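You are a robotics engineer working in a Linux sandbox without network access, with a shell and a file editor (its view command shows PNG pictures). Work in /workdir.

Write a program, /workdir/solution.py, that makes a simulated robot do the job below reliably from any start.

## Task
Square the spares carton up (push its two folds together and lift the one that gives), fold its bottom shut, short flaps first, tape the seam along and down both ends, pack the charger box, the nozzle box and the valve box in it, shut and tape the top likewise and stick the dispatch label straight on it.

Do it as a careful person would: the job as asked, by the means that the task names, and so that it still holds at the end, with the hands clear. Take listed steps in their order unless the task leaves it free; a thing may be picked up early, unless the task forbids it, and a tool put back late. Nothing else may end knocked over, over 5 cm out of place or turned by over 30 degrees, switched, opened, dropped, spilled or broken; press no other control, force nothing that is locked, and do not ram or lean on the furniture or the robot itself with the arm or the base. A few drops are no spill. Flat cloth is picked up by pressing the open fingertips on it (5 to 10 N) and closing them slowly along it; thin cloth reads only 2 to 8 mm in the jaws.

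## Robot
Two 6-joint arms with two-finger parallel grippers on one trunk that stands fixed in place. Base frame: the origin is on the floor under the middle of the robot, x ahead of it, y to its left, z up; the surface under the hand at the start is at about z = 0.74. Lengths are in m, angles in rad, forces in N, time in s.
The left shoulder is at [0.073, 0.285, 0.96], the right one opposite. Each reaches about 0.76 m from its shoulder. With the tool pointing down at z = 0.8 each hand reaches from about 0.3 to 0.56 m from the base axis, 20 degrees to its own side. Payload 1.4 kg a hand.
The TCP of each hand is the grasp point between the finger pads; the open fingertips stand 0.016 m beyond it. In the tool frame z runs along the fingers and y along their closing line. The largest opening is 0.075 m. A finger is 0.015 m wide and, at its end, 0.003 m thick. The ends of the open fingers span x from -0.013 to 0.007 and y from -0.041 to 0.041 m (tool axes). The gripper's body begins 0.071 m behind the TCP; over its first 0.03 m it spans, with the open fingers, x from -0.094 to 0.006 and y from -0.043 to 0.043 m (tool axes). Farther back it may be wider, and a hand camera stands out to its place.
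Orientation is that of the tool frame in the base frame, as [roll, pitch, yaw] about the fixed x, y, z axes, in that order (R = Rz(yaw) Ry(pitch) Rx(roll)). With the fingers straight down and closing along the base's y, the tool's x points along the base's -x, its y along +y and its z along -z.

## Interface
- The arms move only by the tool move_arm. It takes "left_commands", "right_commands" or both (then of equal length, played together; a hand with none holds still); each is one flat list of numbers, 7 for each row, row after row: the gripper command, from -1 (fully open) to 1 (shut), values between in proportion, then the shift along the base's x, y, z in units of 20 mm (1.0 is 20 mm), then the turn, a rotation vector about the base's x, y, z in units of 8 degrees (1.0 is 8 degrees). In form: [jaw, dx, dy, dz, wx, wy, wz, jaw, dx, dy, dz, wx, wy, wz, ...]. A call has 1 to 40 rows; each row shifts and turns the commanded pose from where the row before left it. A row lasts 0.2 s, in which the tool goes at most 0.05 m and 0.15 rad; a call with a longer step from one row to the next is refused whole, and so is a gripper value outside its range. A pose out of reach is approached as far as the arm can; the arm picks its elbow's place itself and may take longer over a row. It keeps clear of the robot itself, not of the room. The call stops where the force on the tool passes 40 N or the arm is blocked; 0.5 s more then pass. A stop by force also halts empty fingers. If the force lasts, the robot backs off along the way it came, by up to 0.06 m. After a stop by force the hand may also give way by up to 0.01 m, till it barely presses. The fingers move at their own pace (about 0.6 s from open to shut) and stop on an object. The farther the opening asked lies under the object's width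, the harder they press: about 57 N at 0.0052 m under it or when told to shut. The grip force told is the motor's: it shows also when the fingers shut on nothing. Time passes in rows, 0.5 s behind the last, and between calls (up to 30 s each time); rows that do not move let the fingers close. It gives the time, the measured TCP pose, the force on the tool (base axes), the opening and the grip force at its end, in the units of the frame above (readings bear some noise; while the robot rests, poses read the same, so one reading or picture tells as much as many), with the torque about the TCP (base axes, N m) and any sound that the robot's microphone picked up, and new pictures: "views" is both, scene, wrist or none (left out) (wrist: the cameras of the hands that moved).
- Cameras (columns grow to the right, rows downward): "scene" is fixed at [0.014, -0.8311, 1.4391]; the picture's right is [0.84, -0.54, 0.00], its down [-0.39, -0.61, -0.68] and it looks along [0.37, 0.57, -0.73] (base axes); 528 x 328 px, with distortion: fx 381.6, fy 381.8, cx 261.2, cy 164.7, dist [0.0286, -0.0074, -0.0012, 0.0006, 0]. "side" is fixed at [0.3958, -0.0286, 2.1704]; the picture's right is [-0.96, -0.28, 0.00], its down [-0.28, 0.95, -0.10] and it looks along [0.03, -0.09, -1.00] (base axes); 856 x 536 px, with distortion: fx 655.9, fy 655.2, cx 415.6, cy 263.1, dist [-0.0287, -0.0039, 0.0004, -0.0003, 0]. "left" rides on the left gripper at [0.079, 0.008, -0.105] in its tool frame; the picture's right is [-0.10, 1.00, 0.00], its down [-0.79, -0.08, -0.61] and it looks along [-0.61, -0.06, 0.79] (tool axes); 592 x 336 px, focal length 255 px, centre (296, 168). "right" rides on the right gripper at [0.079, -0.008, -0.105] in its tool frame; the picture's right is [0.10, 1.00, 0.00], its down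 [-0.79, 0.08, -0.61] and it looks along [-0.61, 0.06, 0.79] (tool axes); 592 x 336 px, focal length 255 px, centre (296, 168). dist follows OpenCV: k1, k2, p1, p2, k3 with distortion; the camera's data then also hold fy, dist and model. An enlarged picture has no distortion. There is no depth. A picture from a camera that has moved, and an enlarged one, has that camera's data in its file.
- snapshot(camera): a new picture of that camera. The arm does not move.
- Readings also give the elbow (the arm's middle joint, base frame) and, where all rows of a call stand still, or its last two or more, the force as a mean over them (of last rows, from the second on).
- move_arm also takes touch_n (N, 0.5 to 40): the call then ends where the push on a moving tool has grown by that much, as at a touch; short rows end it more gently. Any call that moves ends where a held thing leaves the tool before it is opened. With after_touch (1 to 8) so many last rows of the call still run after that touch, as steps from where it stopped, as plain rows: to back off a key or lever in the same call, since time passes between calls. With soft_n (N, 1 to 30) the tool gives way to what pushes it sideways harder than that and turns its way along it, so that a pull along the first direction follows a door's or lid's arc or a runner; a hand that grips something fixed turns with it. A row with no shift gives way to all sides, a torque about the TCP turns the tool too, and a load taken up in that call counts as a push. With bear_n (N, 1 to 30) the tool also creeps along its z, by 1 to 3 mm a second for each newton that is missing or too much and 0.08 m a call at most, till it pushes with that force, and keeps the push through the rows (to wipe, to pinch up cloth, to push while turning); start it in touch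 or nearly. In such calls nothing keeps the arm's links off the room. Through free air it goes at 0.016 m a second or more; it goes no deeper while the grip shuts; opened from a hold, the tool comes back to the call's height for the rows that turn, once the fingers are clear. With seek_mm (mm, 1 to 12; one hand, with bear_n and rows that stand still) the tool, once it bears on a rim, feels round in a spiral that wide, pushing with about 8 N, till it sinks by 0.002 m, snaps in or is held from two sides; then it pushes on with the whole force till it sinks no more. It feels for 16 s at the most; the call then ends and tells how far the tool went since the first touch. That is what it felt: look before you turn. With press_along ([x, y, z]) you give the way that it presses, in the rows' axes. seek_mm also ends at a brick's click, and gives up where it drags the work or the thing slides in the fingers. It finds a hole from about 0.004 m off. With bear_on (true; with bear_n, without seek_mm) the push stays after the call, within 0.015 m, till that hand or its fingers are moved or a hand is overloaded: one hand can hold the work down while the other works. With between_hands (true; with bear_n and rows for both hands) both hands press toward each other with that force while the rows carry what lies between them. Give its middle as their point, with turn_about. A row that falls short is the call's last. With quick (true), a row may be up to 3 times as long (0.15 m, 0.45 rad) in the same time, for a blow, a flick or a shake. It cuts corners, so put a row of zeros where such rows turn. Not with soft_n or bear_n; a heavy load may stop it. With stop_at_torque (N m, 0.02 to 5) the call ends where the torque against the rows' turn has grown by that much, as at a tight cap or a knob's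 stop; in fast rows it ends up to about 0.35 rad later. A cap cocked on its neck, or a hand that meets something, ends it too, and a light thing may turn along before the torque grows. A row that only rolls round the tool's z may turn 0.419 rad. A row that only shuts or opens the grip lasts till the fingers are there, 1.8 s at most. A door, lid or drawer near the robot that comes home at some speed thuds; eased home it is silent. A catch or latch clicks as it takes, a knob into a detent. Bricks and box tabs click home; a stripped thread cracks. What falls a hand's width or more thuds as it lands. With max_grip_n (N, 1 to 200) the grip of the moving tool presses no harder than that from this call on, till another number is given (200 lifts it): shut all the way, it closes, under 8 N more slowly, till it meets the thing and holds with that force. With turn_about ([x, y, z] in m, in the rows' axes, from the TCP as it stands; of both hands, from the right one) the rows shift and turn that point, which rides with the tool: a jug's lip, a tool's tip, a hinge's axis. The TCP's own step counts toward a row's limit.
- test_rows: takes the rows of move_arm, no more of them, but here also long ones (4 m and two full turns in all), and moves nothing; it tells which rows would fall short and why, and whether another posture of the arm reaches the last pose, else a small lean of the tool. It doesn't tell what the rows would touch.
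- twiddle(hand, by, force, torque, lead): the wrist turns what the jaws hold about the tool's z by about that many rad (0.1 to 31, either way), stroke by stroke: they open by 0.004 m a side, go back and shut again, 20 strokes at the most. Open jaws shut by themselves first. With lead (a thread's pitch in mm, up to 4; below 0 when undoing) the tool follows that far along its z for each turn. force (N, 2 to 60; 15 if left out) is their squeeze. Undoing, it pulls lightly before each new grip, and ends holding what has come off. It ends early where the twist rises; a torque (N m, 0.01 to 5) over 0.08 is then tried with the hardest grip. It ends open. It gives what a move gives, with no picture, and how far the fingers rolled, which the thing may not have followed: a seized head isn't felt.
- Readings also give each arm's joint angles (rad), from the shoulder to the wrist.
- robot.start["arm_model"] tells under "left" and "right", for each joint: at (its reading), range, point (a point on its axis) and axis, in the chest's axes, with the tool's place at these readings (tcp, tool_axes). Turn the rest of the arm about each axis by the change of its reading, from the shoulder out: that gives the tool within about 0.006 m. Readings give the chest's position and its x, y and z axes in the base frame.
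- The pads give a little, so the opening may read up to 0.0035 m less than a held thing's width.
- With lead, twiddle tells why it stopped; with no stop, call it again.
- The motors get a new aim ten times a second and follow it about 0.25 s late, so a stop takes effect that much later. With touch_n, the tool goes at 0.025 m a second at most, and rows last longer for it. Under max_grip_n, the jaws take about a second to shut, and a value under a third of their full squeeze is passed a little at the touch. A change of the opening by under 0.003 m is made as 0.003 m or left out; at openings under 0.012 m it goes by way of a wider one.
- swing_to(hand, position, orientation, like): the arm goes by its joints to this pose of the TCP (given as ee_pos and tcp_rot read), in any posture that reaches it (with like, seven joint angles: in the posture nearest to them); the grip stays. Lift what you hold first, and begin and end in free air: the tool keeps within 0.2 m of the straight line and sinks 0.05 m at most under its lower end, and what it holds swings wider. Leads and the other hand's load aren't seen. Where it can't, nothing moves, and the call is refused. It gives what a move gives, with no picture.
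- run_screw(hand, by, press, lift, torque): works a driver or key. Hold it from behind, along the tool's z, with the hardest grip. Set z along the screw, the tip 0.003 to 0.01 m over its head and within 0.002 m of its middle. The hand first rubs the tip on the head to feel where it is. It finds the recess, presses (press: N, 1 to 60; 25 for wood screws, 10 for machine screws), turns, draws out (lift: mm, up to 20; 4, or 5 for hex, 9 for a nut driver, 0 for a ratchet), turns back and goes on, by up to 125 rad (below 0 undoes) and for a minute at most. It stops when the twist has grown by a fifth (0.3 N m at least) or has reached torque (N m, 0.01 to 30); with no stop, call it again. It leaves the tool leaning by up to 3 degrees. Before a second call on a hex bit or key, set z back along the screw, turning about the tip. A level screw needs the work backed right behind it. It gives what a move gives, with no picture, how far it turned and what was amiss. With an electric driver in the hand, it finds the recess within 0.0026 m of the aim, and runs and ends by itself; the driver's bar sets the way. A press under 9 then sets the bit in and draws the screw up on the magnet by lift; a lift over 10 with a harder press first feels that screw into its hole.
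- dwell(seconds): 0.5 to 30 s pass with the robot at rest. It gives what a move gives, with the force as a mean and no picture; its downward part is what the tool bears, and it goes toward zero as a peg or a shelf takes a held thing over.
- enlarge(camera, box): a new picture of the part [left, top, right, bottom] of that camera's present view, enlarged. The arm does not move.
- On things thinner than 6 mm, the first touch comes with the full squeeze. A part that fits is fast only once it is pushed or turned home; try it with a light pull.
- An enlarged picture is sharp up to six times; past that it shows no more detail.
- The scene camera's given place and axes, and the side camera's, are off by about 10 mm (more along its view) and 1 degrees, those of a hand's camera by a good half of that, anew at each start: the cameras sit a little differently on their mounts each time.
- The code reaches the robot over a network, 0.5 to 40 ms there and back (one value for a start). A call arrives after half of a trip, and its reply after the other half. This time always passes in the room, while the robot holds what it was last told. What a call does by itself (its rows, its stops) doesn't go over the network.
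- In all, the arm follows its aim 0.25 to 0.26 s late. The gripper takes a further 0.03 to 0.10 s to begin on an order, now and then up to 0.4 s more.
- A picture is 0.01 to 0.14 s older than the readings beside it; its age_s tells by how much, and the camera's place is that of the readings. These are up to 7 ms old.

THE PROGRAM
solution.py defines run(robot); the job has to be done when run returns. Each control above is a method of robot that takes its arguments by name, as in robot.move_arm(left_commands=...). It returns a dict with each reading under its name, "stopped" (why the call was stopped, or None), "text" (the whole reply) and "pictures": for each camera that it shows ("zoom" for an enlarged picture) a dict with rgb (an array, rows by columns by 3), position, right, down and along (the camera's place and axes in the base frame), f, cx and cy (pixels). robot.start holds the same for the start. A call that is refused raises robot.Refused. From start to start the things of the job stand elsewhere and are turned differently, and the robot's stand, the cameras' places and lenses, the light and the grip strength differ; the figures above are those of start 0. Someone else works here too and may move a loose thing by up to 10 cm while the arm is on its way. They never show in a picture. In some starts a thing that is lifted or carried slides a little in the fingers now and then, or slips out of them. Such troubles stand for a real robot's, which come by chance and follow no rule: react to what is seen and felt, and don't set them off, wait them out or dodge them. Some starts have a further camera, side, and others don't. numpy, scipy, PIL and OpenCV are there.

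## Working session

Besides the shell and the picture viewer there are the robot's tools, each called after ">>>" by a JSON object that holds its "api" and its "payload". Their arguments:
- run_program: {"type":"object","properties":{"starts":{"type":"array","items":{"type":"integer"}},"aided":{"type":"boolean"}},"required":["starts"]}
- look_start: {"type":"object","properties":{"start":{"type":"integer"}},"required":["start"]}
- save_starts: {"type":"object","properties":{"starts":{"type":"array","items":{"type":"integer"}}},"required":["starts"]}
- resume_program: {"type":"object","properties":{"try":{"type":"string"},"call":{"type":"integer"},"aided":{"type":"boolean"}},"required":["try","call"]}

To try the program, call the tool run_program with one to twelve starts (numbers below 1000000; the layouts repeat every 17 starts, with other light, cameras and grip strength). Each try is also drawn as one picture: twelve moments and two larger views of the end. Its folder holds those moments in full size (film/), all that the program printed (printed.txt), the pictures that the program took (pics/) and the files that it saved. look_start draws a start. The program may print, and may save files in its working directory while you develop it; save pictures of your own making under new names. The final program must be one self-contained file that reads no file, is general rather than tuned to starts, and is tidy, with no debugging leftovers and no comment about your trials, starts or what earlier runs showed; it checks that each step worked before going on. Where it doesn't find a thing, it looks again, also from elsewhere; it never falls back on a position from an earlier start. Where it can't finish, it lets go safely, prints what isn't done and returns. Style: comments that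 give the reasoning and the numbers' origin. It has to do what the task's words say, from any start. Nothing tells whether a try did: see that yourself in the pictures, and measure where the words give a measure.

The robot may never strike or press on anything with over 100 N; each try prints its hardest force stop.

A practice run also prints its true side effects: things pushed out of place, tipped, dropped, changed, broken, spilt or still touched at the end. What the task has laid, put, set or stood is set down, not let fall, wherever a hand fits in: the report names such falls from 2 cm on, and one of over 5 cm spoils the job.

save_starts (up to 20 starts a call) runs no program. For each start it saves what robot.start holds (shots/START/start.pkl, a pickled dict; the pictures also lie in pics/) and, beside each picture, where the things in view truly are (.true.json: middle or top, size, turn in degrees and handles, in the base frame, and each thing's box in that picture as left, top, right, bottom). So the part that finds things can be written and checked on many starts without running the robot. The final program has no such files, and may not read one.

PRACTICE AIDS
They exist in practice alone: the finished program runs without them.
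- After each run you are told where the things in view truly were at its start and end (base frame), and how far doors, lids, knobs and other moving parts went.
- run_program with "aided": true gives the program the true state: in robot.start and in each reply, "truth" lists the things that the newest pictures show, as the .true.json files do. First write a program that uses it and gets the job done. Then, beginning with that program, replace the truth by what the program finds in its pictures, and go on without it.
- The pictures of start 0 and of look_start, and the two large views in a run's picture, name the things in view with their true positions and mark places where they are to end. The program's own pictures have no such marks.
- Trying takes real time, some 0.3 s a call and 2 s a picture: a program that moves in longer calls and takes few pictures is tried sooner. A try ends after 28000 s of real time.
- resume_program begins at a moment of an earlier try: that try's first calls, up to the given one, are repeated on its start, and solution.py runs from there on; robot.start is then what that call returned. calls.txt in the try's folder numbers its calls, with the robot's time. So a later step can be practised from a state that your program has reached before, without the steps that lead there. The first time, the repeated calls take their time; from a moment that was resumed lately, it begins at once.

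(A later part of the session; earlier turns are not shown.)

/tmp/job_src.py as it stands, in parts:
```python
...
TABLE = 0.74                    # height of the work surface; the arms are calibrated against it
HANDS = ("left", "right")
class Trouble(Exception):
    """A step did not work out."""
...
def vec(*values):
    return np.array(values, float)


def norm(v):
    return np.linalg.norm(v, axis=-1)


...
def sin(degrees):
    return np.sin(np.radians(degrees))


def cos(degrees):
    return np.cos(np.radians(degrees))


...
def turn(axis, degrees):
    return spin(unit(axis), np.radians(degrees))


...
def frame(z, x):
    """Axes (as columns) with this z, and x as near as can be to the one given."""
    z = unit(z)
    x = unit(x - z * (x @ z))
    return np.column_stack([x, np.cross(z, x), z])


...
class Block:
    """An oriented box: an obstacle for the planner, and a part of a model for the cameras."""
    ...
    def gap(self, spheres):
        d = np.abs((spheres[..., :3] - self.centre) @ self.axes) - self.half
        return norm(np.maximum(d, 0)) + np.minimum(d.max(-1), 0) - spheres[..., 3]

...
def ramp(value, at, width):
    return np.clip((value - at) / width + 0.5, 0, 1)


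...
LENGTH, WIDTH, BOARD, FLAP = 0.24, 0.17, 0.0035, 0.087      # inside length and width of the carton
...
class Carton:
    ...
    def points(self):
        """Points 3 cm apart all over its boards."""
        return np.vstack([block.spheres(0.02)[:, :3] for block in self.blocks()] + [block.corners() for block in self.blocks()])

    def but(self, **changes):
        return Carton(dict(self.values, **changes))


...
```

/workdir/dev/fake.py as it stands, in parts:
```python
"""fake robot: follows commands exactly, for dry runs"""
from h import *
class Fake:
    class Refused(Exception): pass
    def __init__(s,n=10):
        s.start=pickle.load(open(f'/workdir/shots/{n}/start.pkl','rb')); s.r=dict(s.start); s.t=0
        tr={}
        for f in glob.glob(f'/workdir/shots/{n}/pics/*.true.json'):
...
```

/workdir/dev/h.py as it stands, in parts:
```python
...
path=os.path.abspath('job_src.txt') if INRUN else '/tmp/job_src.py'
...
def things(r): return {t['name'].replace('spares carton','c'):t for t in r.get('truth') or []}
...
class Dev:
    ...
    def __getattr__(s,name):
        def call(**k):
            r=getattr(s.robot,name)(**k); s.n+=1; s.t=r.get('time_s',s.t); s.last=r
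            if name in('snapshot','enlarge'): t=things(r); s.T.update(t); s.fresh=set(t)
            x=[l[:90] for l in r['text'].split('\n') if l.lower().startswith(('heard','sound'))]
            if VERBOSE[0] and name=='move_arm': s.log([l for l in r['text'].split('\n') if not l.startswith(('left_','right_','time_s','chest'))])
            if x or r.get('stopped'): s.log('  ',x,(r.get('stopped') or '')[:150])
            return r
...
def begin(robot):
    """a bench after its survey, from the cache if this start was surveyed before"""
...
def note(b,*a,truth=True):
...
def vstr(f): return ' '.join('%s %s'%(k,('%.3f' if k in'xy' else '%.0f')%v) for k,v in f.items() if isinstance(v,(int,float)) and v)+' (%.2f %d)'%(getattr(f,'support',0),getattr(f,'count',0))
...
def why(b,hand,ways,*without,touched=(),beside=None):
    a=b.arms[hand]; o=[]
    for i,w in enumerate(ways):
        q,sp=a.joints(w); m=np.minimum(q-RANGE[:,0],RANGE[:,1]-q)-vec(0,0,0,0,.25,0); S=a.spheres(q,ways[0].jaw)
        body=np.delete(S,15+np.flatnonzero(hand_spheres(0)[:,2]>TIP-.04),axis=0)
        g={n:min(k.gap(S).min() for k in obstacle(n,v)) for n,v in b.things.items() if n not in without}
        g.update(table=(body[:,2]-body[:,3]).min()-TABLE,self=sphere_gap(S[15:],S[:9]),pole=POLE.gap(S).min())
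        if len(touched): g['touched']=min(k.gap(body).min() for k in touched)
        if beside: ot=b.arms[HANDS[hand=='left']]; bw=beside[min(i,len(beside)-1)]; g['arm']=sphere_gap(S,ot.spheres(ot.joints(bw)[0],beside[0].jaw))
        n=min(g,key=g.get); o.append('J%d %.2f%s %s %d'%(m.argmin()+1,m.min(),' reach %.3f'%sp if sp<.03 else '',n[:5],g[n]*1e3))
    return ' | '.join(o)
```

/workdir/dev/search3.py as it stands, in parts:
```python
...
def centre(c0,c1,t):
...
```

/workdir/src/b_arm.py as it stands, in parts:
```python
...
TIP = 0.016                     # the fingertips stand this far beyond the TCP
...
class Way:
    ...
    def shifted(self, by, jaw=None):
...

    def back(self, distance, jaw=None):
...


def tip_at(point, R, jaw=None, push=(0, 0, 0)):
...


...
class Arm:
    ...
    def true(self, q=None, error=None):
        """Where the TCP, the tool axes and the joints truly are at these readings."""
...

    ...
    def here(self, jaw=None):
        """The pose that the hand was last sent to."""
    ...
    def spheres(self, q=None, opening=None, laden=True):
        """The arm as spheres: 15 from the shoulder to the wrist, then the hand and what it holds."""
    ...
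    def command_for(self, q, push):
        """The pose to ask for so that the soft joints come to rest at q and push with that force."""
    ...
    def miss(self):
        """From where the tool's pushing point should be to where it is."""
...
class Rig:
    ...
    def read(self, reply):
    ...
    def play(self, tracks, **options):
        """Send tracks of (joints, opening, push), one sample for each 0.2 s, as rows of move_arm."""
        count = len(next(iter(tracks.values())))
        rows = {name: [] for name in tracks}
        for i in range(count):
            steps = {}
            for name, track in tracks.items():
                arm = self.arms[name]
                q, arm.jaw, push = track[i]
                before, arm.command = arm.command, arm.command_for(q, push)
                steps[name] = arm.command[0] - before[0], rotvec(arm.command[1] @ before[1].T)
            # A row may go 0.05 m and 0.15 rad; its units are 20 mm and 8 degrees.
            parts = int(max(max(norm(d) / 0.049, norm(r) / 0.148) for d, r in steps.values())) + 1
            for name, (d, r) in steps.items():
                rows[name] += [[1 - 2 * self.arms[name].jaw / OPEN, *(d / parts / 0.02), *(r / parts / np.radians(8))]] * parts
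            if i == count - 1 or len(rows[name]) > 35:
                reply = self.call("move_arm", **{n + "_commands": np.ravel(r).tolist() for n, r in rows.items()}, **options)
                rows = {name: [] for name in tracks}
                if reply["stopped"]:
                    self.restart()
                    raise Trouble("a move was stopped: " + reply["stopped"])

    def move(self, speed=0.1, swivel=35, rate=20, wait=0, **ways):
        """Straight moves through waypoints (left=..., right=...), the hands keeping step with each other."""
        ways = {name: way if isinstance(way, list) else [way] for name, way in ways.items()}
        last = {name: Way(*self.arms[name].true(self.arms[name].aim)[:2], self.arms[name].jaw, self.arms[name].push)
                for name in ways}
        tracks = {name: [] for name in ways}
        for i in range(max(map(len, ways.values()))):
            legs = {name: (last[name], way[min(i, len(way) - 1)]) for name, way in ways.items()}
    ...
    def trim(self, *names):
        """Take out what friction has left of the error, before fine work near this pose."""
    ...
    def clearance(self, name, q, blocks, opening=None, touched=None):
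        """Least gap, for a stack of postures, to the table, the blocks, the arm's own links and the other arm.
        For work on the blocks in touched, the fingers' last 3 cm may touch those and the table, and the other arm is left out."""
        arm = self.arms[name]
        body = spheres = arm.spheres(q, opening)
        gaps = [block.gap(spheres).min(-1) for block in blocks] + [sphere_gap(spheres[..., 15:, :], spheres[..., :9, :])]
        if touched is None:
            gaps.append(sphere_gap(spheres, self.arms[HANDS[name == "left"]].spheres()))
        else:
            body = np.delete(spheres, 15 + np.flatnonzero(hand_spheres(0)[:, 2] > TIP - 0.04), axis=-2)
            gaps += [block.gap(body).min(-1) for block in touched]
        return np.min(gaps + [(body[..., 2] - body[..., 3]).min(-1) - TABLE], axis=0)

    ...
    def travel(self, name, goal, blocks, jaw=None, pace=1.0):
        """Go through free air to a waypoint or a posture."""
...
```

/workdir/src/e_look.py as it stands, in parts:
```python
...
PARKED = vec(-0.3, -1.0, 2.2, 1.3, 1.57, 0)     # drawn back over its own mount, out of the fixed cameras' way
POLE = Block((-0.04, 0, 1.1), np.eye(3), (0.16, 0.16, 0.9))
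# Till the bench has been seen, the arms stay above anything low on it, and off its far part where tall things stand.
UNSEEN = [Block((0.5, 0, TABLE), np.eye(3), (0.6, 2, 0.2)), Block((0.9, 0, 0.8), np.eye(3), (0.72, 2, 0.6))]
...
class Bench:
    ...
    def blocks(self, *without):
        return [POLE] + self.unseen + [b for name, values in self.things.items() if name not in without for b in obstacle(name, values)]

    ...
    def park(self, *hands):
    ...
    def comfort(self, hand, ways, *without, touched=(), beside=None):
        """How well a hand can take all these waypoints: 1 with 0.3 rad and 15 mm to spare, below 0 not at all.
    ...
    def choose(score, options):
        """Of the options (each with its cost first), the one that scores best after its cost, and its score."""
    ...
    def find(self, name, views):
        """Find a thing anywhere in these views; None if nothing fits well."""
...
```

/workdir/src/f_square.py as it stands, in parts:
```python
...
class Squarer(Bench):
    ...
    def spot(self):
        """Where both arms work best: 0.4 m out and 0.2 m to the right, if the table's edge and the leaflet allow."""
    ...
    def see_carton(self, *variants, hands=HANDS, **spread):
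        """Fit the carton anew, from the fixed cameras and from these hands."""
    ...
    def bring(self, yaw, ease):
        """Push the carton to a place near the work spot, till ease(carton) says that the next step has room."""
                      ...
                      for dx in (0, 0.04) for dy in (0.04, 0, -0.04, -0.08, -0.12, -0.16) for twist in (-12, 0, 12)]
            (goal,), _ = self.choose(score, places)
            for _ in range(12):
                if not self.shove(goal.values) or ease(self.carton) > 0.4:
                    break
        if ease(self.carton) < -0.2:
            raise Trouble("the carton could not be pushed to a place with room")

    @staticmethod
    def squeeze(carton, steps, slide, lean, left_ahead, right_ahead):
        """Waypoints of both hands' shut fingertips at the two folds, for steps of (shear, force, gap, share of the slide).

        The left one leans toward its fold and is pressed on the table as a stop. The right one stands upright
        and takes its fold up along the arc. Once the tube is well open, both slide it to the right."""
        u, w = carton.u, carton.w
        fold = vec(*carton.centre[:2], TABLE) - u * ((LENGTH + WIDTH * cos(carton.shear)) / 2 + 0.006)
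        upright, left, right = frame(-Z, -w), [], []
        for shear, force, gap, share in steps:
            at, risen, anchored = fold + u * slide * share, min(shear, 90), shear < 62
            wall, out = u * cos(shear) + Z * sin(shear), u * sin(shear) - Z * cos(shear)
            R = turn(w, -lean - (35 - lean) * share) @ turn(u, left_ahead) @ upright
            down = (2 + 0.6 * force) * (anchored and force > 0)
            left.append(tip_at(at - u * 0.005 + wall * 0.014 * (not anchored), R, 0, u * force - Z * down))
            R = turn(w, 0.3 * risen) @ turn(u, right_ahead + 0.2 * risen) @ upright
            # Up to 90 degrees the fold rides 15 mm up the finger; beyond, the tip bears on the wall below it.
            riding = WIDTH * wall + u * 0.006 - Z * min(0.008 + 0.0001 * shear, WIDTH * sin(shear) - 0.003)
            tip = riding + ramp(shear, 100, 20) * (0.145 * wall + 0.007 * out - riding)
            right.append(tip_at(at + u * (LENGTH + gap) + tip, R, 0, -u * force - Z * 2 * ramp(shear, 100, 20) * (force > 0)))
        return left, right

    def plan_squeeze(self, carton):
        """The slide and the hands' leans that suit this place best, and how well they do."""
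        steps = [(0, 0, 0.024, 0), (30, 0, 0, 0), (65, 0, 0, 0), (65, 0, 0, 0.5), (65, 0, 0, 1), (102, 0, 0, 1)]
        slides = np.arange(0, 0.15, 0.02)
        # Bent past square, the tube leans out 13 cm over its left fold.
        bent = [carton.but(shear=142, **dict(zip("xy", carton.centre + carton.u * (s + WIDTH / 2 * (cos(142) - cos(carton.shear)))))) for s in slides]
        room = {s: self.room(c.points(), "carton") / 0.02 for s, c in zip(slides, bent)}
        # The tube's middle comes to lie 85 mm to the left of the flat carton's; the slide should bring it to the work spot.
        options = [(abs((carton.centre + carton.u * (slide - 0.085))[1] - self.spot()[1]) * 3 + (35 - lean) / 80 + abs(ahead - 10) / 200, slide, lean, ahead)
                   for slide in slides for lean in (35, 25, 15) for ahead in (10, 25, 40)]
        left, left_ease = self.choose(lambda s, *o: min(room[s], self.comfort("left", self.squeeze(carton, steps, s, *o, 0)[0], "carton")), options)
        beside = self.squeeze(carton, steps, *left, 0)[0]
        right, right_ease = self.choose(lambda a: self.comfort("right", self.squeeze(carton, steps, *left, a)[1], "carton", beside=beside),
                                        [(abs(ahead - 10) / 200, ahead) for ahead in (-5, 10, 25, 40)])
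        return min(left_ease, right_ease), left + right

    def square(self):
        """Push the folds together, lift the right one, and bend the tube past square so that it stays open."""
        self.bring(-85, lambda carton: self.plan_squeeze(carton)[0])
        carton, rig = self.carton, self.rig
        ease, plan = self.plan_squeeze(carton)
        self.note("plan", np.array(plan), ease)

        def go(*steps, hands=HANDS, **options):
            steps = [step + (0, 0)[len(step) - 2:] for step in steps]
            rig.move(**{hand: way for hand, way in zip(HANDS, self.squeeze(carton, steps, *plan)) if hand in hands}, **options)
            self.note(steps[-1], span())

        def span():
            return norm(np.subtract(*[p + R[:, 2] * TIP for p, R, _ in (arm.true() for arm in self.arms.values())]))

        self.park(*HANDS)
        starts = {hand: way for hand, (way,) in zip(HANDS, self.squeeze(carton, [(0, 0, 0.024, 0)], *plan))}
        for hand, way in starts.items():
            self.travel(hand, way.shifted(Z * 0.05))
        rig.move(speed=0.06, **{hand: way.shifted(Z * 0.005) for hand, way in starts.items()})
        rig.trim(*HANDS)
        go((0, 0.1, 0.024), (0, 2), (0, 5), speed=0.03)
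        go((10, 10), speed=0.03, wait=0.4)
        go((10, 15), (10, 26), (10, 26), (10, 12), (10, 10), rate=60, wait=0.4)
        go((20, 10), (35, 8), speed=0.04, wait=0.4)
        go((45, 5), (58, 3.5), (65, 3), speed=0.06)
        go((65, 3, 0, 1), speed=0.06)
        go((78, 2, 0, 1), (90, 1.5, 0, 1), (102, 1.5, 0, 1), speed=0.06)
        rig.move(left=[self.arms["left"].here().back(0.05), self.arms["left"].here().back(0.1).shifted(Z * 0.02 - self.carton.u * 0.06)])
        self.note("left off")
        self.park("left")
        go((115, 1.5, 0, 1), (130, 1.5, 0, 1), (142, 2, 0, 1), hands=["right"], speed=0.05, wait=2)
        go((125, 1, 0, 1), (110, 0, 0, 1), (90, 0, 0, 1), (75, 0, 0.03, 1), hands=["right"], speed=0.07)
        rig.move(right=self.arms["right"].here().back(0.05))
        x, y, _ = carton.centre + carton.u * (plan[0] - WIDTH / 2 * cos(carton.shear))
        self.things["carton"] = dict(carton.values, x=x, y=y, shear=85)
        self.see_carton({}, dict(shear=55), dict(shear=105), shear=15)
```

```bash
cd /workdir; python3 - <<'E'
s=open('src/b_arm.py').read()
s=s.replace("""                    raise Trouble("a move was stopped: " + reply["stopped"])
""","""                    raise Trouble("a move was stopped: " + reply["stopped"])
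                # Rows that fall short leave the command where the arm got to.
                for arm in [self.arms[name] for name in tracks if name + " hand out of reach" in reply["text"]]:
                    short = norm(arm.miss())
                    arm.aim = arm.q
                    arm.command = arm.command_for(arm.q, arm.push)
                    if short > 0.02:
                        raise Trouble(f"the {arm.name} arm fell short")
""")
s=s.replace("""gaps = [block.gap(spheres).min(-1) for block in blocks] +""","""gaps = [block.gap(spheres[..., 3:, :]).min(-1) for block in blocks] +""")
open('src/b_arm.py','w').write(s)
s=open('src/e_look.py').read()
s=s.replace("""POLE = Block((-0.04, 0, 1.1), np.eye(3), (0.16, 0.16, 0.9))
""","""BODY = [Block((-0.04, 0, 1.1), np.eye(3), (0.16, 0.16, 0.9)), Block((0.055, 0, 0.87), np.eye(3), (0.23, 0.91, 0.05))]   # pole and plate
""").replace("return [POLE] + self.unseen","return BODY + self.unseen")
open('src/e_look.py','w').write(s)
s=open('dev/h.py').read()
s=s.replace("pole=POLE.gap(S).min()","body=min(k.gap(S[3:]).min() for k in BODY)")
s=s.replace("""if l.lower().startswith(('heard','sound'))]""","""if l.lower().startswith(('heard','sound'))]+[l[:5]+l[l.find('(row'):][:110] for l in r['text'].split('\\n') if 'out of reach' in l]""")
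open('dev/h.py','w').write(s)

s=open('src/f_square.py').read()
i=s.index("    @staticmethod\n    def squeeze"); 
s=s[:i]+'''    @staticmethod
    def squeeze(carton, steps, slide, lean, left_ahead, right_ahead):
        """Waypoints of both hands' shut fingertips at the two folds, for steps of (shear, force, share of the slide).

        The left one leans toward its fold and is pressed on the table as a stop. The right one stands upright
        and takes its fold up along the arc. Once the tube is well open, both slide it to the right. Then the right
        finger leans over its fold and bears down on it, so that friction on the table can take the left one's place."""
        u, w = carton.u, carton.w
        fold = vec(*carton.centre[:2], TABLE) - u * ((LENGTH + WIDTH * cos(carton.shear)) / 2 + 0.006)
        upright, left, right = frame(-Z, -w), [], []
        for shear, force, share in steps:
            at, wall, anchored, over = fold + u * slide * share, u * cos(shear) + Z * sin(shear), shear < 62, ramp(shear, 78, 25)
            R = turn(w, -lean - (35 - lean) * share) @ turn(u, left_ahead) @ upright
            left.append(tip_at(at - u * 0.005 + wall * 0.014 * (not anchored), R, 0, u * force - Z * (2 + 0.6 * force) * (anchored and force > 0)))
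            # The fold rides 8 to 20 mm up the finger's outer face, which flares by 15 degrees.
            face = turn(w, -15 - 20 * over) @ np.column_stack([u, Z])
            tip = WIDTH * wall + face @ vec(0.004, -min(0.008 + 0.00012 * shear, 0.02, WIDTH * sin(shear) - 0.003))
            R = turn(w, -20 * over) @ turn(u, right_ahead + 0.2 * min(shear, 90)) @ upright
            right.append(tip_at(at + u * (LENGTH + 0.002 + 0.024 * (force == 0)) + tip, R, 0, -u * force - Z * (1 + 3 * over) * (force > 0 and not anchored)))
        return left, right

    def plan_squeeze(self, carton):
        """The slide and the hands' leans that suit this place best, and how well they do."""
        steps = [(0, 0, 0), (30, 1, 0), (65, 1, 0), (65, 1, 0.5), (65, 1, 1), (90, 1, 1)]
        slides = np.arange(0, 0.15, 0.02)
        # Bent past square, the tube leans out 13 cm over its left fold.
        bent = [carton.but(shear=142, **dict(zip("xy", carton.centre + carton.u * (s + WIDTH / 2 * (cos(142) - cos(carton.shear)))))) for s in slides]
        room = {s: self.room(c.points(), "carton") / 0.02 for s, c in zip(slides, bent)}
        # The tube's middle comes to lie 85 mm to the left of the flat carton's; the slide should bring it to the work spot.
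        options = [(abs((carton.centre + carton.u * (slide - 0.085))[1] - self.spot()[1]) * 3 + (35 - lean) / 60 + abs(ahead - 10) / 200, slide, lean, ahead)
                   for slide in slides for lean in (35, 25, 15) for ahead in (10, 25, 40)]
        left, left_ease = self.choose(lambda s, *o: min(room[s], self.comfort("left", self.squeeze(carton, steps, s, *o, 0)[0], "carton")), options)
        beside = self.squeeze(carton, steps, *left, 0)[0]
        right, right_ease = self.choose(lambda a: min(self.comfort("right", self.squeeze(carton, steps, *left, a)[1], "carton", beside=beside),
                                                      self.comfort("right", self.squeeze(carton, [(142, 1, 1)], *left, a)[1], "carton")),
                                        [(abs(ahead - 10) / 200, ahead) for ahead in (-20, -5, 10, 25, 40)])
        return min(left_ease, right_ease), left + right

    def square(self):
        """Push the folds together, lift the right one, and bend the tube past square so that it stays open."""
        self.bring(-85, lambda carton: self.plan_squeeze(carton)[0])
        carton, rig = self.carton, self.rig
        ease, plan = self.plan_squeeze(carton)
        self.note("plan", np.array(plan), ease)

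        def go(*steps, share=0, hands=HANDS, **options):
            ways = self.squeeze(carton, [(*step, share) for step in steps], *plan)
            rig.move(**{hand: way for hand, way in zip(HANDS, ways) if hand in hands}, **options)
            self.note(steps[-1], span())

        def span():
            return norm(np.subtract(*[p + R[:, 2] * TIP for p, R, _ in (arm.true() for arm in self.arms.values())]))

        self.park(*HANDS)
        starts = {hand: way for hand, (way,) in zip(HANDS, self.squeeze(carton, [(0, 0, 0)], *plan))}
        for hand, way in starts.items():
            self.travel(hand, way.shifted(Z * 0.05))
        rig.move(speed=0.06, **{hand: way.shifted(Z * 0.005) for hand, way in starts.items()})
        rig.trim(*HANDS)
        go((0, 2), (0, 5), speed=0.03)
        go((15, 12), speed=0.03, wait=0.4)
        flat = span()
        # The creases give at 15 to 20 N. The soft wrists bear that only briefly, so it comes as a short push.
        for force in (26, 29, 32):
            go((15, 15), (15, force), (15, force), (18, 15), (24, 14), (30, 12), rate=60, wait=0.4)
            if span() < flat - 0.006:
                break
            go((15, 12), speed=0.04)
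        else:
            raise Trouble("the fold did not give")
        go((45, 8), (58, 4), (65, 3), speed=0.05)
        go((65, 3), (78, 2.5), (90, 2), share=1, speed=0.06)
        rig.move(left=[self.arms["left"].here().back(0.05), self.arms["left"].here().back(0.1).shifted(Z * 0.02 - carton.u * 0.06)])
        self.note("left off")
        self.park("left")
        # A crease keeps about 0.6 of the farthest bend.
        go((102, 1.5), (115, 1), (130, 0.7), (142, 0.5), share=1, hands=["right"], speed=0.05, wait=2)
        go((125, 0.1), (110, 0.1), (95, 0.1), (80, 0), share=1, hands=["right"], speed=0.07)
        rig.move(right=self.arms["right"].here().shifted(Z * 0.04 + carton.u * 0.03))
        x, y, _ = carton.centre + carton.u * (plan[0] - WIDTH / 2 * cos(carton.shear))
        self.things["carton"] = dict(carton.values, x=x, y=y, shear=85)
        self.see_carton({}, dict(shear=60), dict(shear=30), shear=15)
'''
open('src/f_square.py','w').write(s)
E
cat > solution.py <<'E'
import sys; sys.path.insert(0,'/workdir/dev')
from h import *
def run(robot):
    try: b,d=begin(robot)
    except Trouble as e: open('log.txt','a').write('TROUBLE %s'%e); return
    steps(b,d,'square')
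E
cat > /tmp/t.py <<'E'
import sys; sys.path.insert(0,'/workdir/dev')
from fake import *
for n in (0,9,10,12,13):
    f=Fake(n); b,d=begin(f)
    e,p=b.plan_squeeze(b.carton); print(n,e,p,b.table_edge,b.spot(), vstr(b.things['carton']))
E
python3 /tmp/t.py
```

```text
0 0.6412690893527633 [0.14, 15, 40, 10] 0.22200000000000014 (0.4, -0.2) x 0.352 y -0.353 yaw -80 shear 2 (0.00 0)
9 0.8759453326196858 [0.1, 25, 25, 25] 0.3140000000000002 (0.4340000000000002, -0.2) x 0.501 y -0.314 yaw -90 shear 2 (0.00 0)
10 1 [0.1, 25, 25, 10] 0.25000000000000017 (0.4, -0.2) x 0.435 y -0.216 yaw -90 shear 2 (0.00 0)
12 -7.218294583105316 [0.08, 15, 10, 25] 0.25400000000000017 (0.4, -0.2) x 0.497 y -0.242 yaw -0 shear 2 (0.00 0)
13 0.9403268996624269 [0.02, 35, 10, 10] 0.25400000000000017 (0.4, -0.2) x 0.428 y -0.268 yaw -78 shear 2 (0.00 0)
```

```bash
cd /workdir; python3 - <<'E'
s=open('src/f_square.py').read()
s=s.replace("""        left, left_ease = self.choose(lambda s, *o: min(room[s], self.comfort("left", self.squeeze(carton, steps, s, *o, 0)[0], "carton")), options)
        beside = self.squeeze(carton, steps, *left, 0)[0]
        right, right_ease = self.choose(lambda a: min(self.comfort("right", self.squeeze(carton, steps, *left, a)[1], "carton", beside=beside),
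""","""
        def ways(*plan):
            return [[path[0].shifted(Z * 0.04)] + path for path in self.squeeze(carton, steps, *plan)]

        left, left_ease = self.choose(lambda s, *o: min(room[s], self.comfort("left", ways(s, *o, 0)[0], "carton")), options)
        right, right_ease = self.choose(lambda a: min(self.comfort("right", ways(*left, a)[1], "carton", beside=ways(*left, a)[0]),
""").replace("self.travel(hand, way.shifted(Z * 0.05))","self.travel(hand, way.shifted(Z * 0.04))")
open('src/f_square.py','w').write(s)
E
python3 /tmp/t.py
```

```text
0 0.2813656225670605 [0.1, 15, 10, 10] 0.22200000000000014 (0.4, -0.2) x 0.352 y -0.353 yaw -80 shear 2 (0.00 0)
9 0.8759453326196858 [0.1, 25, 25, 25] 0.3140000000000002 (0.4340000000000002, -0.2) x 0.501 y -0.314 yaw -90 shear 2 (0.00 0)
10 1 [0.1, 25, 25, 10] 0.25000000000000017 (0.4, -0.2) x 0.435 y -0.216 yaw -90 shear 2 (0.00 0)
12 -7.3485052122210845 [0.08, 15, 10, 25] 0.25400000000000017 (0.4, -0.2) x 0.497 y -0.242 yaw -0 shear 2 (0.00 0)
13 0.9403268996624269 [0.02, 35, 10, 10] 0.25400000000000017 (0.4, -0.2) x 0.428 y -0.268 yaw -78 shear 2 (0.00 0)
```

>>> {"api": "run_program", "payload": {"starts": [0,9,10,12], "aided": true}}

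```text
start 0: the program ran to its end; ended at 77 s after 39 calls; force stops 0; side effects: none; picture: runs/047_start0/film.png
truly, at the start (base frame, m): spares carton middle [0.322, -0.272, 0.742], turned -80.0 degrees; charger box middle [0.295, -0.054, 0.76], turned 86.0 degrees; spares carton inside top [0.278, -0.28, 0.828], turned -80.0 degrees; nozzle box middle [0.295, 0.219, 0.756], turned 100.0 degrees; valve box middle [0.3, 0.092, 0.758], turned -172.0 degrees; dispatch label middle [0.508, 0.052, 0.815], turned -117.0 degrees; spares carton left wall middle [0.316, -0.238, 0.749], turned to 2.0 degrees (shut 90.0, open 0.0); spares carton left bottom flap middle [0.227, -0.253, 0.749], turned to 0.0 degrees (shut 90.0, open 0.0); spares carton front bottom flap middle [0.23, -0.289, 0.742], turned to 0.0 degrees (shut 90.0, open 0.0); spares carton left top flap middle [0.405, -0.222, 0.749], turned to 0.0 degrees (shut 90.0, open 0.0); spares carton front top flap middle [0.415, -0.256, 0.742], turned to 0.0 degrees (shut 90.0, open 0.0); spares carton back wall middle [0.351, -0.44, 0.752], turned to 178.0 degrees (shut 90.0, open 0.0); spares carton back bottom flap middle [0.259, -0.456, 0.752], turned to 0.0 degrees (shut 90.0, open 0.0); spares carton back top flap middle [0.444, -0.424, 0.752], turned to 0.0 degrees (shut 90.0, open 0.0); spares carton right wall middle [0.357, -0.475, 0.745], turned to 2.0 degrees (shut 90.0, open 0.0); spares carton right bottom flap middle [0.269, -0.49, 0.745], turned to -0.0 degrees (shut 90.0, open 0.0)
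truly, at the end (base frame, m): spares carton middle [0.322, -0.229, 0.742], turned -83.0 degrees; charger box middle [0.295, -0.052, 0.76], turned 87.0 degrees; spares carton inside top [0.278, -0.234, 0.828], turned -83.0 degrees; nozzle box middle [0.295, 0.219, 0.756], turned 100.0 degrees; valve box middle [0.3, 0.092, 0.758], turned -172.0 degrees; dispatch label middle [0.508, 0.052, 0.815], turned -117.0 degrees; spares carton back wall middle [0.339, -0.38, 0.82], turned to 153.9 degrees (shut 90.0, open 0.0); spares carton back bottom flap middle [0.246, -0.391, 0.82], turned to 0.0 degrees (shut 90.0, open 0.0); spares carton back top flap middle [0.433, -0.369, 0.82], turned to 0.0 degrees (shut 90.0, open 0.0); spares carton left bottom flap middle [0.227, -0.195, 0.783], turned to -0.0 degrees (shut 90.0, open 0.0); spares carton right wall middle [0.345, -0.425, 0.779], turned to 26.1 degrees (shut 90.0, open 0.0); spares carton right bottom flap middle [0.255, -0.435, 0.779], turned to -0.0 degrees (shut 90.0, open 0.0); spares carton left wall middle [0.317, -0.185, 0.783], turned to 26.1 degrees (shut 90.0, open 0.0); spares carton right top flap middle [0.434, -0.414, 0.779], turned to -0.0 degrees (shut 90.0, open 0.0); spares carton left top flap middle [0.406, -0.174, 0.783], turned to -0.0 degrees (shut 90.0, open 0.0); spares carton front bottom flap middle [0.229, -0.24, 0.742], turned to 0.4 degrees (shut 90.0, open 0.0)
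truly, parts that move: spares carton left wall turns from 90 (shut) to 0 (open) degrees: 2 at the start, 2 to 76.3 on the way, 26.1 at the end; spares carton left bottom flap turns from 90 (shut) to 0 (open) degrees: 0 at the start, 0 to 0 on the way, -0 at the end; spares carton front bottom flap turns from 90 (shut) to 0 (open) degrees: 0 at the start, 0 to 0.4 on the way, 0.4 at the end; spares carton left top flap turns from 90 (shut) to 0 (open) degrees: 0 at the start, 0 to 0 on the way, -0 at the end; spares carton front top flap turns from 90 (shut) to 0 (open) degrees: 0 at the start, 0 to 0 on the way, 0 at the end; spares carton back wall turns from 90 (shut) to 0 (open) degrees: 178 at the start, 103.7 to 178 on the way, 153.9 at the end; spares carton back bottom flap turns from 90 (shut) to 0 (open) degrees: 0 at the start, 0 to 0 on the way, 0 at the end; spares carton back top flap turns from 90 (shut) to 0 (open) degrees: 0 at the start, 0 to 0 on the way, 0 at the end

start 9: the program ran to its end; ended at 58 s after 31 calls; force stops 0; side effects: none; picture: runs/047_start9/film.png
truly, at the start (base frame, m): spares carton middle [0.495, -0.235, 0.742], turned -90.0 degrees; charger box middle [0.421, 0.123, 0.76], turned 141.0 degrees; spares carton inside top [0.45, -0.235, 0.828], turned -90.0 degrees; nozzle box middle [0.486, 0.005, 0.756], turned 114.0 degrees; valve box middle [0.581, 0.149, 0.758], turned -85.0 degrees; dispatch label middle [0.63, -0.03, 0.815], turned -90.0 degrees; spares carton left bottom flap middle [0.405, -0.2, 0.749], turned to 0.0 degrees (shut 90.0, open 0.0); spares carton front bottom flap middle [0.401, -0.235, 0.742], turned to 0.0 degrees (shut 90.0, open 0.0); spares carton left wall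 middle [0.495, -0.2, 0.749], turned to 2.0 degrees (shut 90.0, open 0.0); spares carton back bottom flap middle [0.401, -0.405, 0.752], turned to 0.0 degrees (shut 90.0, open 0.0); spares carton right bottom flap middle [0.405, -0.44, 0.745], turned to -0.0 degrees (shut 90.0, open 0.0); spares carton back wall middle [0.495, -0.405, 0.752], turned to 178.0 degrees (shut 90.0, open 0.0); spares carton left top flap middle [0.585, -0.2, 0.749], turned to 0.0 degrees (shut 90.0, open 0.0); spares carton front top flap middle [0.589, -0.235, 0.742], turned to 0.0 degrees (shut 90.0, open 0.0); spares carton right wall middle [0.495, -0.44, 0.745], turned to 2.0 degrees (shut 90.0, open 0.0); spares carton back top flap middle [0.589, -0.405, 0.752], turned to 0.0 degrees (shut 90.0, open 0.0)
truly, at the end (base frame, m): spares carton middle [0.498, -0.293, 0.742], turned -90.0 degrees; charger box middle [0.421, 0.123, 0.76], turned 141.0 degrees; nozzle box middle [0.486, 0.005, 0.756], turned 114.0 degrees; valve box middle [0.581, 0.149, 0.758], turned -85.0 degrees; dispatch label middle [0.63, -0.03, 0.815], turned -90.0 degrees; spares carton back bottom flap middle [0.405, -0.316, 0.913], turned to 1.6 degrees (shut 90.0, open 0.0); spares carton back wall middle [0.498, -0.316, 0.914], turned to 97.7 degrees (shut 90.0, open 0.0); spares carton back top flap middle [0.592, -0.316, 0.914], turned to -0.0 degrees (shut 90.0, open 0.0); spares carton right bottom flap middle [0.409, -0.427, 0.828], turned to -0.0 degrees (shut 90.0, open 0.0); spares carton left bottom flap middle [0.408, -0.183, 0.828], turned to -0.4 degrees (shut 90.0, open 0.0); spares carton right wall middle [0.499, -0.427, 0.828], turned to 82.3 degrees (shut 90.0, open 0.0); spares carton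 left wall middle [0.498, -0.183, 0.828], turned to 82.3 degrees (shut 90.0, open 0.0); spares carton right top flap middle [0.589, -0.426, 0.827], turned to -0.0 degrees (shut 90.0, open 0.0); spares carton left top flap middle [0.588, -0.182, 0.828], turned to -0.0 degrees (shut 90.0, open 0.0); spares carton front bottom flap middle [0.405, -0.294, 0.742], turned to 0.1 degrees (shut 90.0, open 0.0); spares carton front top flap middle [0.592, -0.293, 0.743], turned to 1.1 degrees (shut 90.0, open 0.0)
truly, parts that move: spares carton left bottom flap turns from 90 (shut) to 0 (open) degrees: 0 at the start, -0.4 to 0 on the way, -0.4 at the end; spares carton front bottom flap turns from 90 (shut) to 0 (open) degrees: 0 at the start, 0 to 0.1 on the way, 0.1 at the end; spares carton left wall turns from 90 (shut) to 0 (open) degrees: 2 at the start, 2 to 135 on the way, 82.3 at the end; spares carton back bottom flap turns from 90 (shut) to 0 (open) degrees: 0 at the start, 0 to 2.8 on the way, 1.6 at the end; spares carton right bottom flap turns from 90 (shut) to 0 (open) degrees: -0 at the start, -0 to -0 on the way, -0 at the end; spares carton back wall turns from 90 (shut) to 0 (open) degrees: 178 at the start, 45 to 178 on the way, 97.7 at the end; spares carton left top flap turns from 90 (shut) to 0 (open) degrees: 0 at the start, 0 to 0 on the way, -0 at the end; spares carton front top flap turns from 90 (shut) to 0 (open) degrees: 0 at the start, 0 to 1.1 on the way, 1.1 at the end

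start 10: the program ran to its end; ended at 54 s after 31 calls; force stops 0; side effects: none; picture: runs/047_start10/film.png
truly, at the start (base frame, m): spares carton middle [0.445, -0.135, 0.742], turned -90.0 degrees; charger box middle [0.581, 0.213, 0.76], turned -68.0 degrees; spares carton inside top [0.4, -0.135, 0.828], turned -90.0 degrees; nozzle box middle [0.454, 0.089, 0.756], turned -167.0 degrees; valve box middle [0.403, 0.227, 0.758], turned -20.0 degrees; dispatch label middle [0.58, 0.07, 0.815], turned -90.0 degrees; spares carton front bottom flap middle [0.351, -0.135, 0.742], turned to 0.0 degrees (shut 90.0, open 0.0); spares carton left bottom flap middle [0.355, -0.1, 0.749], turned to 0.0 degrees (shut 90.0, open 0.0); spares carton back bottom flap middle [0.351, -0.305, 0.752], turned to 0.0 degrees (shut 90.0, open 0.0); spares carton left wall middle [0.445, -0.1, 0.749], turned to 2.0 degrees (shut 90.0, open 0.0); spares carton back wall middle [0.445, -0.305, 0.752], turned to 178.0 degrees (shut 90.0, open 0.0); spares carton front top flap middle [0.539, -0.135, 0.742], turned to 0.0 degrees (shut 90.0, open 0.0); spares carton left top flap middle [0.535, -0.1, 0.749], turned to 0.0 degrees (shut 90.0, open 0.0); spares carton back top flap middle [0.539, -0.305, 0.752], turned to 0.0 degrees (shut 90.0, open 0.0); label feeder middle [0.606, 0.07, 0.777], turned -90.0 degrees; red tape gun middle [0.479, -0.576, 0.769], turned 10.0 degrees
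truly, at the end (base frame, m): spares carton middle [0.448, -0.105, 0.742], turned -93.0 degrees; charger box middle [0.581, 0.213, 0.76], turned -68.0 degrees; spares carton inside top [0.404, -0.102, 0.828], turned -93.0 degrees; nozzle box middle [0.454, 0.089, 0.756], turned -167.0 degrees; valve box middle [0.403, 0.227, 0.758], turned -20.0 degrees; dispatch label middle [0.58, 0.07, 0.815], turned -90.0 degrees; spares carton back bottom flap middle [0.347, -0.252, 0.821], turned to -0.0 degrees (shut 90.0, open 0.0); spares carton right bottom flap middle [0.348, -0.297, 0.78], turned to -0.0 degrees (shut 90.0, open 0.0); spares carton back wall middle [0.44, -0.257, 0.821], turned to 153.6 degrees (shut 90.0, open 0.0); spares carton left bottom flap middle [0.361, -0.055, 0.783], turned to -0.2 degrees (shut 90.0, open 0.0); spares carton left wall middle [0.451, -0.06, 0.783], turned to 26.4 degrees (shut 90.0, open 0.0); spares carton back top flap middle [0.534, -0.262, 0.821], turned to -0.0 degrees (shut 90.0, open 0.0); spares carton right top flap middle [0.528, -0.306, 0.78], turned to -0.0 degrees (shut 90.0, open 0.0); spares carton front bottom flap middle [0.355, -0.1, 0.742], turned to 0.8 degrees (shut 90.0, open 0.0); spares carton left top flap middle [0.54, -0.065, 0.782], turned to 1.1 degrees (shut 90.0, open 0.0); spares carton front top flap middle [0.542, -0.11, 0.742], turned to 0.2 degrees (shut 90.0, open 0.0)
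truly, parts that move: spares carton front bottom flap turns from 90 (shut) to 0 (open) degrees: 0 at the start, 0 to 0.8 on the way, 0.8 at the end; spares carton left bottom flap turns from 90 (shut) to 0 (open) degrees: 0 at the start, -0.2 to 0 on the way, -0.2 at the end; spares carton back bottom flap turns from 90 (shut) to 0 (open) degrees: 0 at the start, 0 to 0 on the way, -0 at the end; spares carton left wall turns from 90 (shut) to 0 (open) degrees: 2 at the start, 2 to 77.6 on the way, 26.4 at the end; spares carton back wall turns from 90 (shut) to 0 (open) degrees: 178 at the start, 102.4 to 178 on the way, 153.6 at the end; spares carton front top flap turns from 90 (shut) to 0 (open) degrees: 0 at the start, 0 to 0.2 on the way, 0.2 at the end; spares carton left top flap turns from 90 (shut) to 0 (open) degrees: 0 at the start, 0 to 4.6 on the way, 1.1 at the end; spares carton back top flap turns from 90 (shut) to 0 (open) degrees: 0 at the start, 0 to 0 on the way, -0 at the end

start 12: the program ran to its end; ended at 89 s after 47 calls; force stops 0; side effects: none; picture: runs/047_start12/film.png
truly, at the start (base frame, m): spares carton middle [0.416, -0.243, 0.742], turned -1.0 degrees; charger box middle [0.33, 0.023, 0.76], turned -151.0 degrees; spares carton inside top [0.416, -0.288, 0.828], turned -1.0 degrees; nozzle box middle [0.572, 0.191, 0.756], turned 147.0 degrees; valve box middle [0.483, -0.001, 0.758], turned 110.0 degrees; dispatch label middle [0.589, -0.006, 0.815], turned -79.0 degrees; spares carton left wall middle [0.381, -0.243, 0.749], turned to 2.0 degrees (shut 90.0, open 0.0); spares carton left top flap middle [0.382, -0.153, 0.749], turned to 0.0 degrees (shut 90.0, open 0.0); spares carton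 left bottom flap middle [0.38, -0.333, 0.749], turned to 0.0 degrees (shut 90.0, open 0.0); spares carton front top flap middle [0.417, -0.149, 0.742], turned to 0.0 degrees (shut 90.0, open 0.0); spares carton front bottom flap middle [0.415, -0.337, 0.742], turned to 0.0 degrees (shut 90.0, open 0.0); spares carton back wall middle [0.586, -0.245, 0.752], turned to 178.0 degrees (shut 90.0, open 0.0); spares carton back top flap middle [0.587, -0.151, 0.752], turned to 0.0 degrees (shut 90.0, open 0.0); spares carton back bottom flap middle [0.585, -0.339, 0.752], turned to 0.0 degrees (shut 90.0, open 0.0); spares carton right top flap middle [0.622, -0.155, 0.745], turned to -0.0 degrees (shut 90.0, open 0.0); spares carton right bottom flap middle [0.62, -0.335, 0.745], turned to -0.0 degrees (shut 90.0, open 0.0)
truly, at the end (base frame, m): spares carton middle [0.379, -0.152, 0.742], turned -69.0 degrees; charger box middle [0.33, 0.023, 0.76], turned -151.0 degrees; spares carton inside top [0.337, -0.168, 0.828], turned -69.0 degrees; nozzle box middle [0.572, 0.191, 0.756], turned 147.0 degrees; valve box middle [0.487, 0.029, 0.758], turned 83.0 degrees; dispatch label middle [0.589, -0.006, 0.815], turned -79.0 degrees; spares carton back wall middle [0.433, -0.295, 0.82], turned to 154.0 degrees (shut 90.0, open 0.0); spares carton back bottom flap middle [0.345, -0.328, 0.82], turned to 0.4 degrees (shut 90.0, open 0.0); spares carton back top flap middle [0.52, -0.262, 0.82], turned to 0.4 degrees (shut 90.0, open 0.0); spares carton left wall middle [0.363, -0.11, 0.783], turned to 26.0 degrees (shut 90.0, open 0.0); spares carton left bottom flap middle [0.279, -0.142, 0.783], turned to 0.0 degrees (shut 90.0, open 0.0); spares carton right wall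 middle [0.448, -0.337, 0.779], turned to 26.0 degrees (shut 90.0, open 0.0); spares carton right bottom flap middle [0.364, -0.368, 0.779], turned to -0.1 degrees (shut 90.0, open 0.0); spares carton left top flap middle [0.447, -0.079, 0.782], turned to 1.3 degrees (shut 90.0, open 0.0); spares carton right top flap middle [0.532, -0.305, 0.779], turned to -0.1 degrees (shut 90.0, open 0.0); spares carton front bottom flap middle [0.291, -0.185, 0.742], turned to 0.2 degrees (shut 90.0, open 0.0)
truly, parts that move: spares carton left wall turns from 90 (shut) to 0 (open) degrees: 2 at the start, 2 to 78.5 on the way, 26 at the end; spares carton left top flap turns from 90 (shut) to 0 (open) degrees: 0 at the start, 0 to 1.7 on the way, 1.3 at the end; spares carton left bottom flap turns from 90 (shut) to 0 (open) degrees: 0 at the start, 0 to 0 on the way, 0 at the end; spares carton front top flap turns from 90 (shut) to 0 (open) degrees: 0 at the start, 0 to 0 on the way, 0 at the end; spares carton front bottom flap turns from 90 (shut) to 0 (open) degrees: 0 at the start, 0 to 0.2 on the way, 0.2 at the end; spares carton back wall turns from 90 (shut) to 0 (open) degrees: 178 at the start, 101.5 to 178 on the way, 154 at the end; spares carton back top flap turns from 90 (shut) to 0 (open) degrees: 0 at the start, 0 to 0.4 on the way, 0.4 at the end; spares carton back bottom flap turns from 90 (shut) to 0 (open) degrees: 0 at the start, 0 to 0.4 on the way, 0.4 at the end
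```

```bash
cd /workdir; dev/L . 30 190
```

```text
== 047_start0
[9 21s] refit carton x 0.361 y -0.375 yaw -82 shear 2 (0.82 391) | sh 2.0 wall(0.333,-0.294,0.742) yaw -82 tilt 0
[10 21s] plan [ 0.08 25.   10.   10.  ] 0.952 | sh 2.0 wall(0.333,-0.294,0.742) yaw -82 tilt 0 |
[17 39s] (0, 5) 0.42 | sh 2.0 wall(0.333,-0.292,0.742) yaw -82 tilt 0 | l miss[ 4 -2  1] felt[ 0 -4 -5] r miss[ 1 -2  0] felt[-1  5 -1]
[19 41s] (15, 12) 0.407 | sh 2.0 wall(0.331,-0.289,0.749) yaw -83 tilt 4 | l miss[ 5 -6  1] felt[  1 -10  -8] r miss[-5  4 -7] felt[-1 12  2]
[21 44s] (30, 12) 0.397 | sh 27 wall(0.330,-0.289,0.742) yaw -83 tilt 0 | l miss[ 5 -6  1] felt[  1 -11  -8] r miss[-6  4 -1] felt[-1 11 -1]
[23 47s] (65, 3) 0.367 | sh 56 wall(0.332,-0.282,0.742) yaw -80 tilt 0 | l miss[  1   8 -10] felt[ 0 -3  2] r miss[ 7 -9  1] felt[-1  4  0]
[25 51s] (90, 2) 0.331 | sh 76 wall(0.342,-0.349,0.743) yaw -82 tilt 0 | l miss[  3  15 -11] felt[ 0 -5 -1] r miss[  4 -12   9] felt[ 0  4 -5]
[27 53s] left off | sh 76 wall(0.342,-0.348,0.742) yaw -82 tilt 0 | r miss[  4 -13   9] felt[ 0  4 -5]
[30 63s] (142, 0.5) 0.814 | sh 71 wall(0.323,-0.229,0.742) yaw -83 tilt 0 | r miss[  9 -66  53] felt[  5  10 -17]
[32 67s] (80, 0) 0.931 | sh 26 wall(0.322,-0.229,0.742) yaw -83 tilt 0 |
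[39 77s] refit carton x 0.346 y -0.302 yaw -83 shear 26 (0.83 379) | sh 26 wall(0.322,-0.229,0.742) yaw -83 tilt 0
[39 77s] DONE square
[39 77s] cpu 11
== 047_start10
[1 0s] plan [ 0.1 25.  25.  10. ] 1 | sh 2.0 wall(0.445,-0.135,0.742) yaw -90 tilt 0 |
[9 17s] (0, 5) 0.413 | sh 2.0 wall(0.445,-0.129,0.742) yaw -90 tilt 0 | l miss[ 1 -2  1] felt[ 0 -4 -4] r miss[-2  5 -2] felt[0 4 1]
[11 19s] (15, 12) 0.406 | sh 2.0 wall(0.444,-0.128,0.750) yaw -91 tilt 4 | l miss[ 0 -5  1] felt[ -1 -10  -8] r miss[-10   8  -8] felt[ 1 11  2]
[13 22s] (30, 12) 0.394 | sh 28 b -0,-,1,-0 wall(0.444,-0.129,0.742) yaw -91 tilt 0 | l miss[ 0 -5  1] felt[ -1 -10  -8] r miss[-9  9  0] felt[ 2 10 -2]
[15 25s] (65, 3) 0.362 | sh 58 b -0,-0,1,-0 wall(0.445,-0.129,0.743) yaw -90 tilt 0 | l miss[ 2  3 -9] felt[-3 -1  5] r miss[ -3 -10   2] felt[ 2  5 -3]
[17 29s] (90, 2) 0.326 | sh 78 b -0,-,1,-0 wall(0.445,-0.215,0.743) yaw -90 tilt 1 | l miss[  3  12 -10] felt[-1 -3  1] r miss[ -3 -11   8] felt[ 2  3 -6]
[19 31s] left off | sh 77 b -0,-,1,-0 wall(0.445,-0.214,0.742) yaw -90 tilt 0 | r miss[ -2 -11   8] felt[ 2  3 -6]
[22 41s] (142, 0.5) 0.691 | sh 75 b -0,-0,1,-0 t 4.6,-0,0,-0 wall(0.450,-0.105,0.742) yaw -92 tilt 0 | r miss[ -2 -58  54] felt[  7   6 -20]
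[24 45s] (80, 0) 0.807 | sh 26 b -0,-,1,-0 t 1.1,-0,0,-0 wall(0.448,-0.105,0.742) yaw -93 tilt 0 |
[31 54s] refit carton x 0.434 y -0.177 yaw -93 shear 27 (0.77 388) | sh 26 b -0,-0,1,-0 t 1.1,-0,0,-0 wall(0.448,-0.105,0.742) yaw -93 tilt 0
[31 54s] DONE square
[31 54s] cpu 2
== 047_start12
[9 17s] refit carton x 0.439 y -0.307 yaw -32 shear 2 (0.88 420) | sh 2.0 wall(0.372,-0.263,0.742) yaw -32 tilt 0
[17 33s] refit carton x 0.417 y -0.258 yaw -64 shear 2 (0.91 406) | sh 2.0 wall(0.384,-0.183,0.742) yaw -64 tilt 0
[18 33s] plan [ 0.1 15.  10.  10. ] 0.989 | sh 2.0 wall(0.384,-0.183,0.742) yaw -64 tilt 0 |
[25 52s] (0, 5) 0.416 | sh 2.0 wall(0.383,-0.182,0.742) yaw -64 tilt 0 | l miss[ 3 -5 -1] felt[ 1 -3 -3] r miss[-3 -3 -5] felt[-2  5  2]
[27 54s] (15, 12) 0.411 | sh 2.0 wall(0.382,-0.183,0.749) yaw -65 tilt 4 | l miss[ 3 -8 -1] felt[ 5 -9 -7] r miss[ -9  -4 -11] felt[-5 12  4]
[29 57s] (30, 12) 0.399 | sh 28 wall(0.382,-0.184,0.742) yaw -65 tilt 0 | l miss[ 3 -8 -1] felt[ 5 -9 -7] r miss[-9 -4 -3] felt[-4 12  0]
[31 60s] (65, 3) 0.368 | sh 58 wall(0.380,-0.175,0.744) yaw -63 tilt 1 | l miss[ -6   6 -10] felt[ 1 -2  2] r miss[  8 -11  -2] felt[-2  4  1]
[33 64s] (90, 2) 0.328 | sh 78 wall(0.421,-0.254,0.743) yaw -65 tilt 0 | l miss[ -4  12 -12] felt[ 2 -4 -1] r miss[  5 -12   6] felt[-1  4 -4]
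[35 66s] left off | sh 78 wall(0.421,-0.254,0.742) yaw -65 tilt 0 | r miss[  5 -13   6] felt[-1  4 -4]
[38 76s] (142, 0.5) 0.737 | sh 73 t 1.7,-0,0,0 wall(0.379,-0.153,0.742) yaw -69 tilt 0 | r miss[ 26 -62  52] felt[  4  10 -16]
[40 80s] (80, 0) 0.855 | sh 26 wall(0.379,-0.152,0.742) yaw -69 tilt 0 |
[47 89s] refit carton x 0.402 y -0.222 yaw -69 shear 25 (0.87 380) | sh 26 t 1.3,-0,0,0 wall(0.379,-0.152,0.742) yaw -69 tilt 0
[47 89s] DONE square
[47 89s] cpu 7
== 047_start9
[1 0s] plan [ 0.1 25.  25.  25. ] 0.876 | sh 2.0 wall(0.495,-0.235,0.742) yaw -90 tilt 0 |
[9 19s] (0, 5) 0.421 | sh 2.0 wall(0.495,-0.233,0.742) yaw -90 tilt 0 | l miss[-2  0 -1] felt[ 0 -4 -4] r miss[ 3 -1  1] felt[-1  5  0]
[11 21s] (15, 12) 0.406 | sh 2.0 wall(0.494,-0.224,0.748) yaw -91 tilt 3 | l miss[-3 -3 -1] felt[  0 -11  -8] r miss[ -3  10 -11] felt[-2 11  4]
[13 23s] (30, 12) 0.396 | sh 25 wall(0.495,-0.225,0.742) yaw -90 tilt 0 | l miss[-3 -3 -1] felt[  0 -11  -8] r miss[ 2  8 -4] felt[-1 11  2]
[15 26s] (65, 3) 0.365 | sh 57 wall(0.496,-0.221,0.743) yaw -89 tilt 1 | l miss[-3 10 -9] felt[ 0 -4  1] r miss[ 7 -7  2] felt[-2  4  1]
[17 30s] (90, 2) 0.329 | sh 77 wall(0.496,-0.314,0.743) yaw -90 tilt 1 | l miss[  1  11 -12] felt[ 0 -3  1] r miss[  3 -12  11] felt[ 1  3 -6]
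[19 33s] left off | sh 76 wall(0.495,-0.314,0.742) yaw -90 tilt 0 | r miss[  3 -12  11] felt[ 1  3 -6]
[22 43s] (142, 0.5) 0.762 | sh 135 b -0,-0,0,2.8 t -,-0,1.1,-0 wall(0.498,-0.293,0.742) yaw -90 tilt 0 | r miss[-12  -8  -6] felt[ 1  2 -4]
[24 47s] (80, 0) 0.914 | sh 83 b -,-0,0,1.6 t -,-0,1.1,-0 wall(0.498,-0.293,0.742) yaw -90 tilt 0 |
[31 58s] refit carton x 0.504 y -0.299 yaw -89 shear 83 (0.81 364) | sh 82 b -0,-0,0,1.6 t -0,-0,1.1,-0 wall(0.498,-0.293,0.742) yaw -90 tilt 0
[31 58s] DONE square
[31 58s] cpu 2
```

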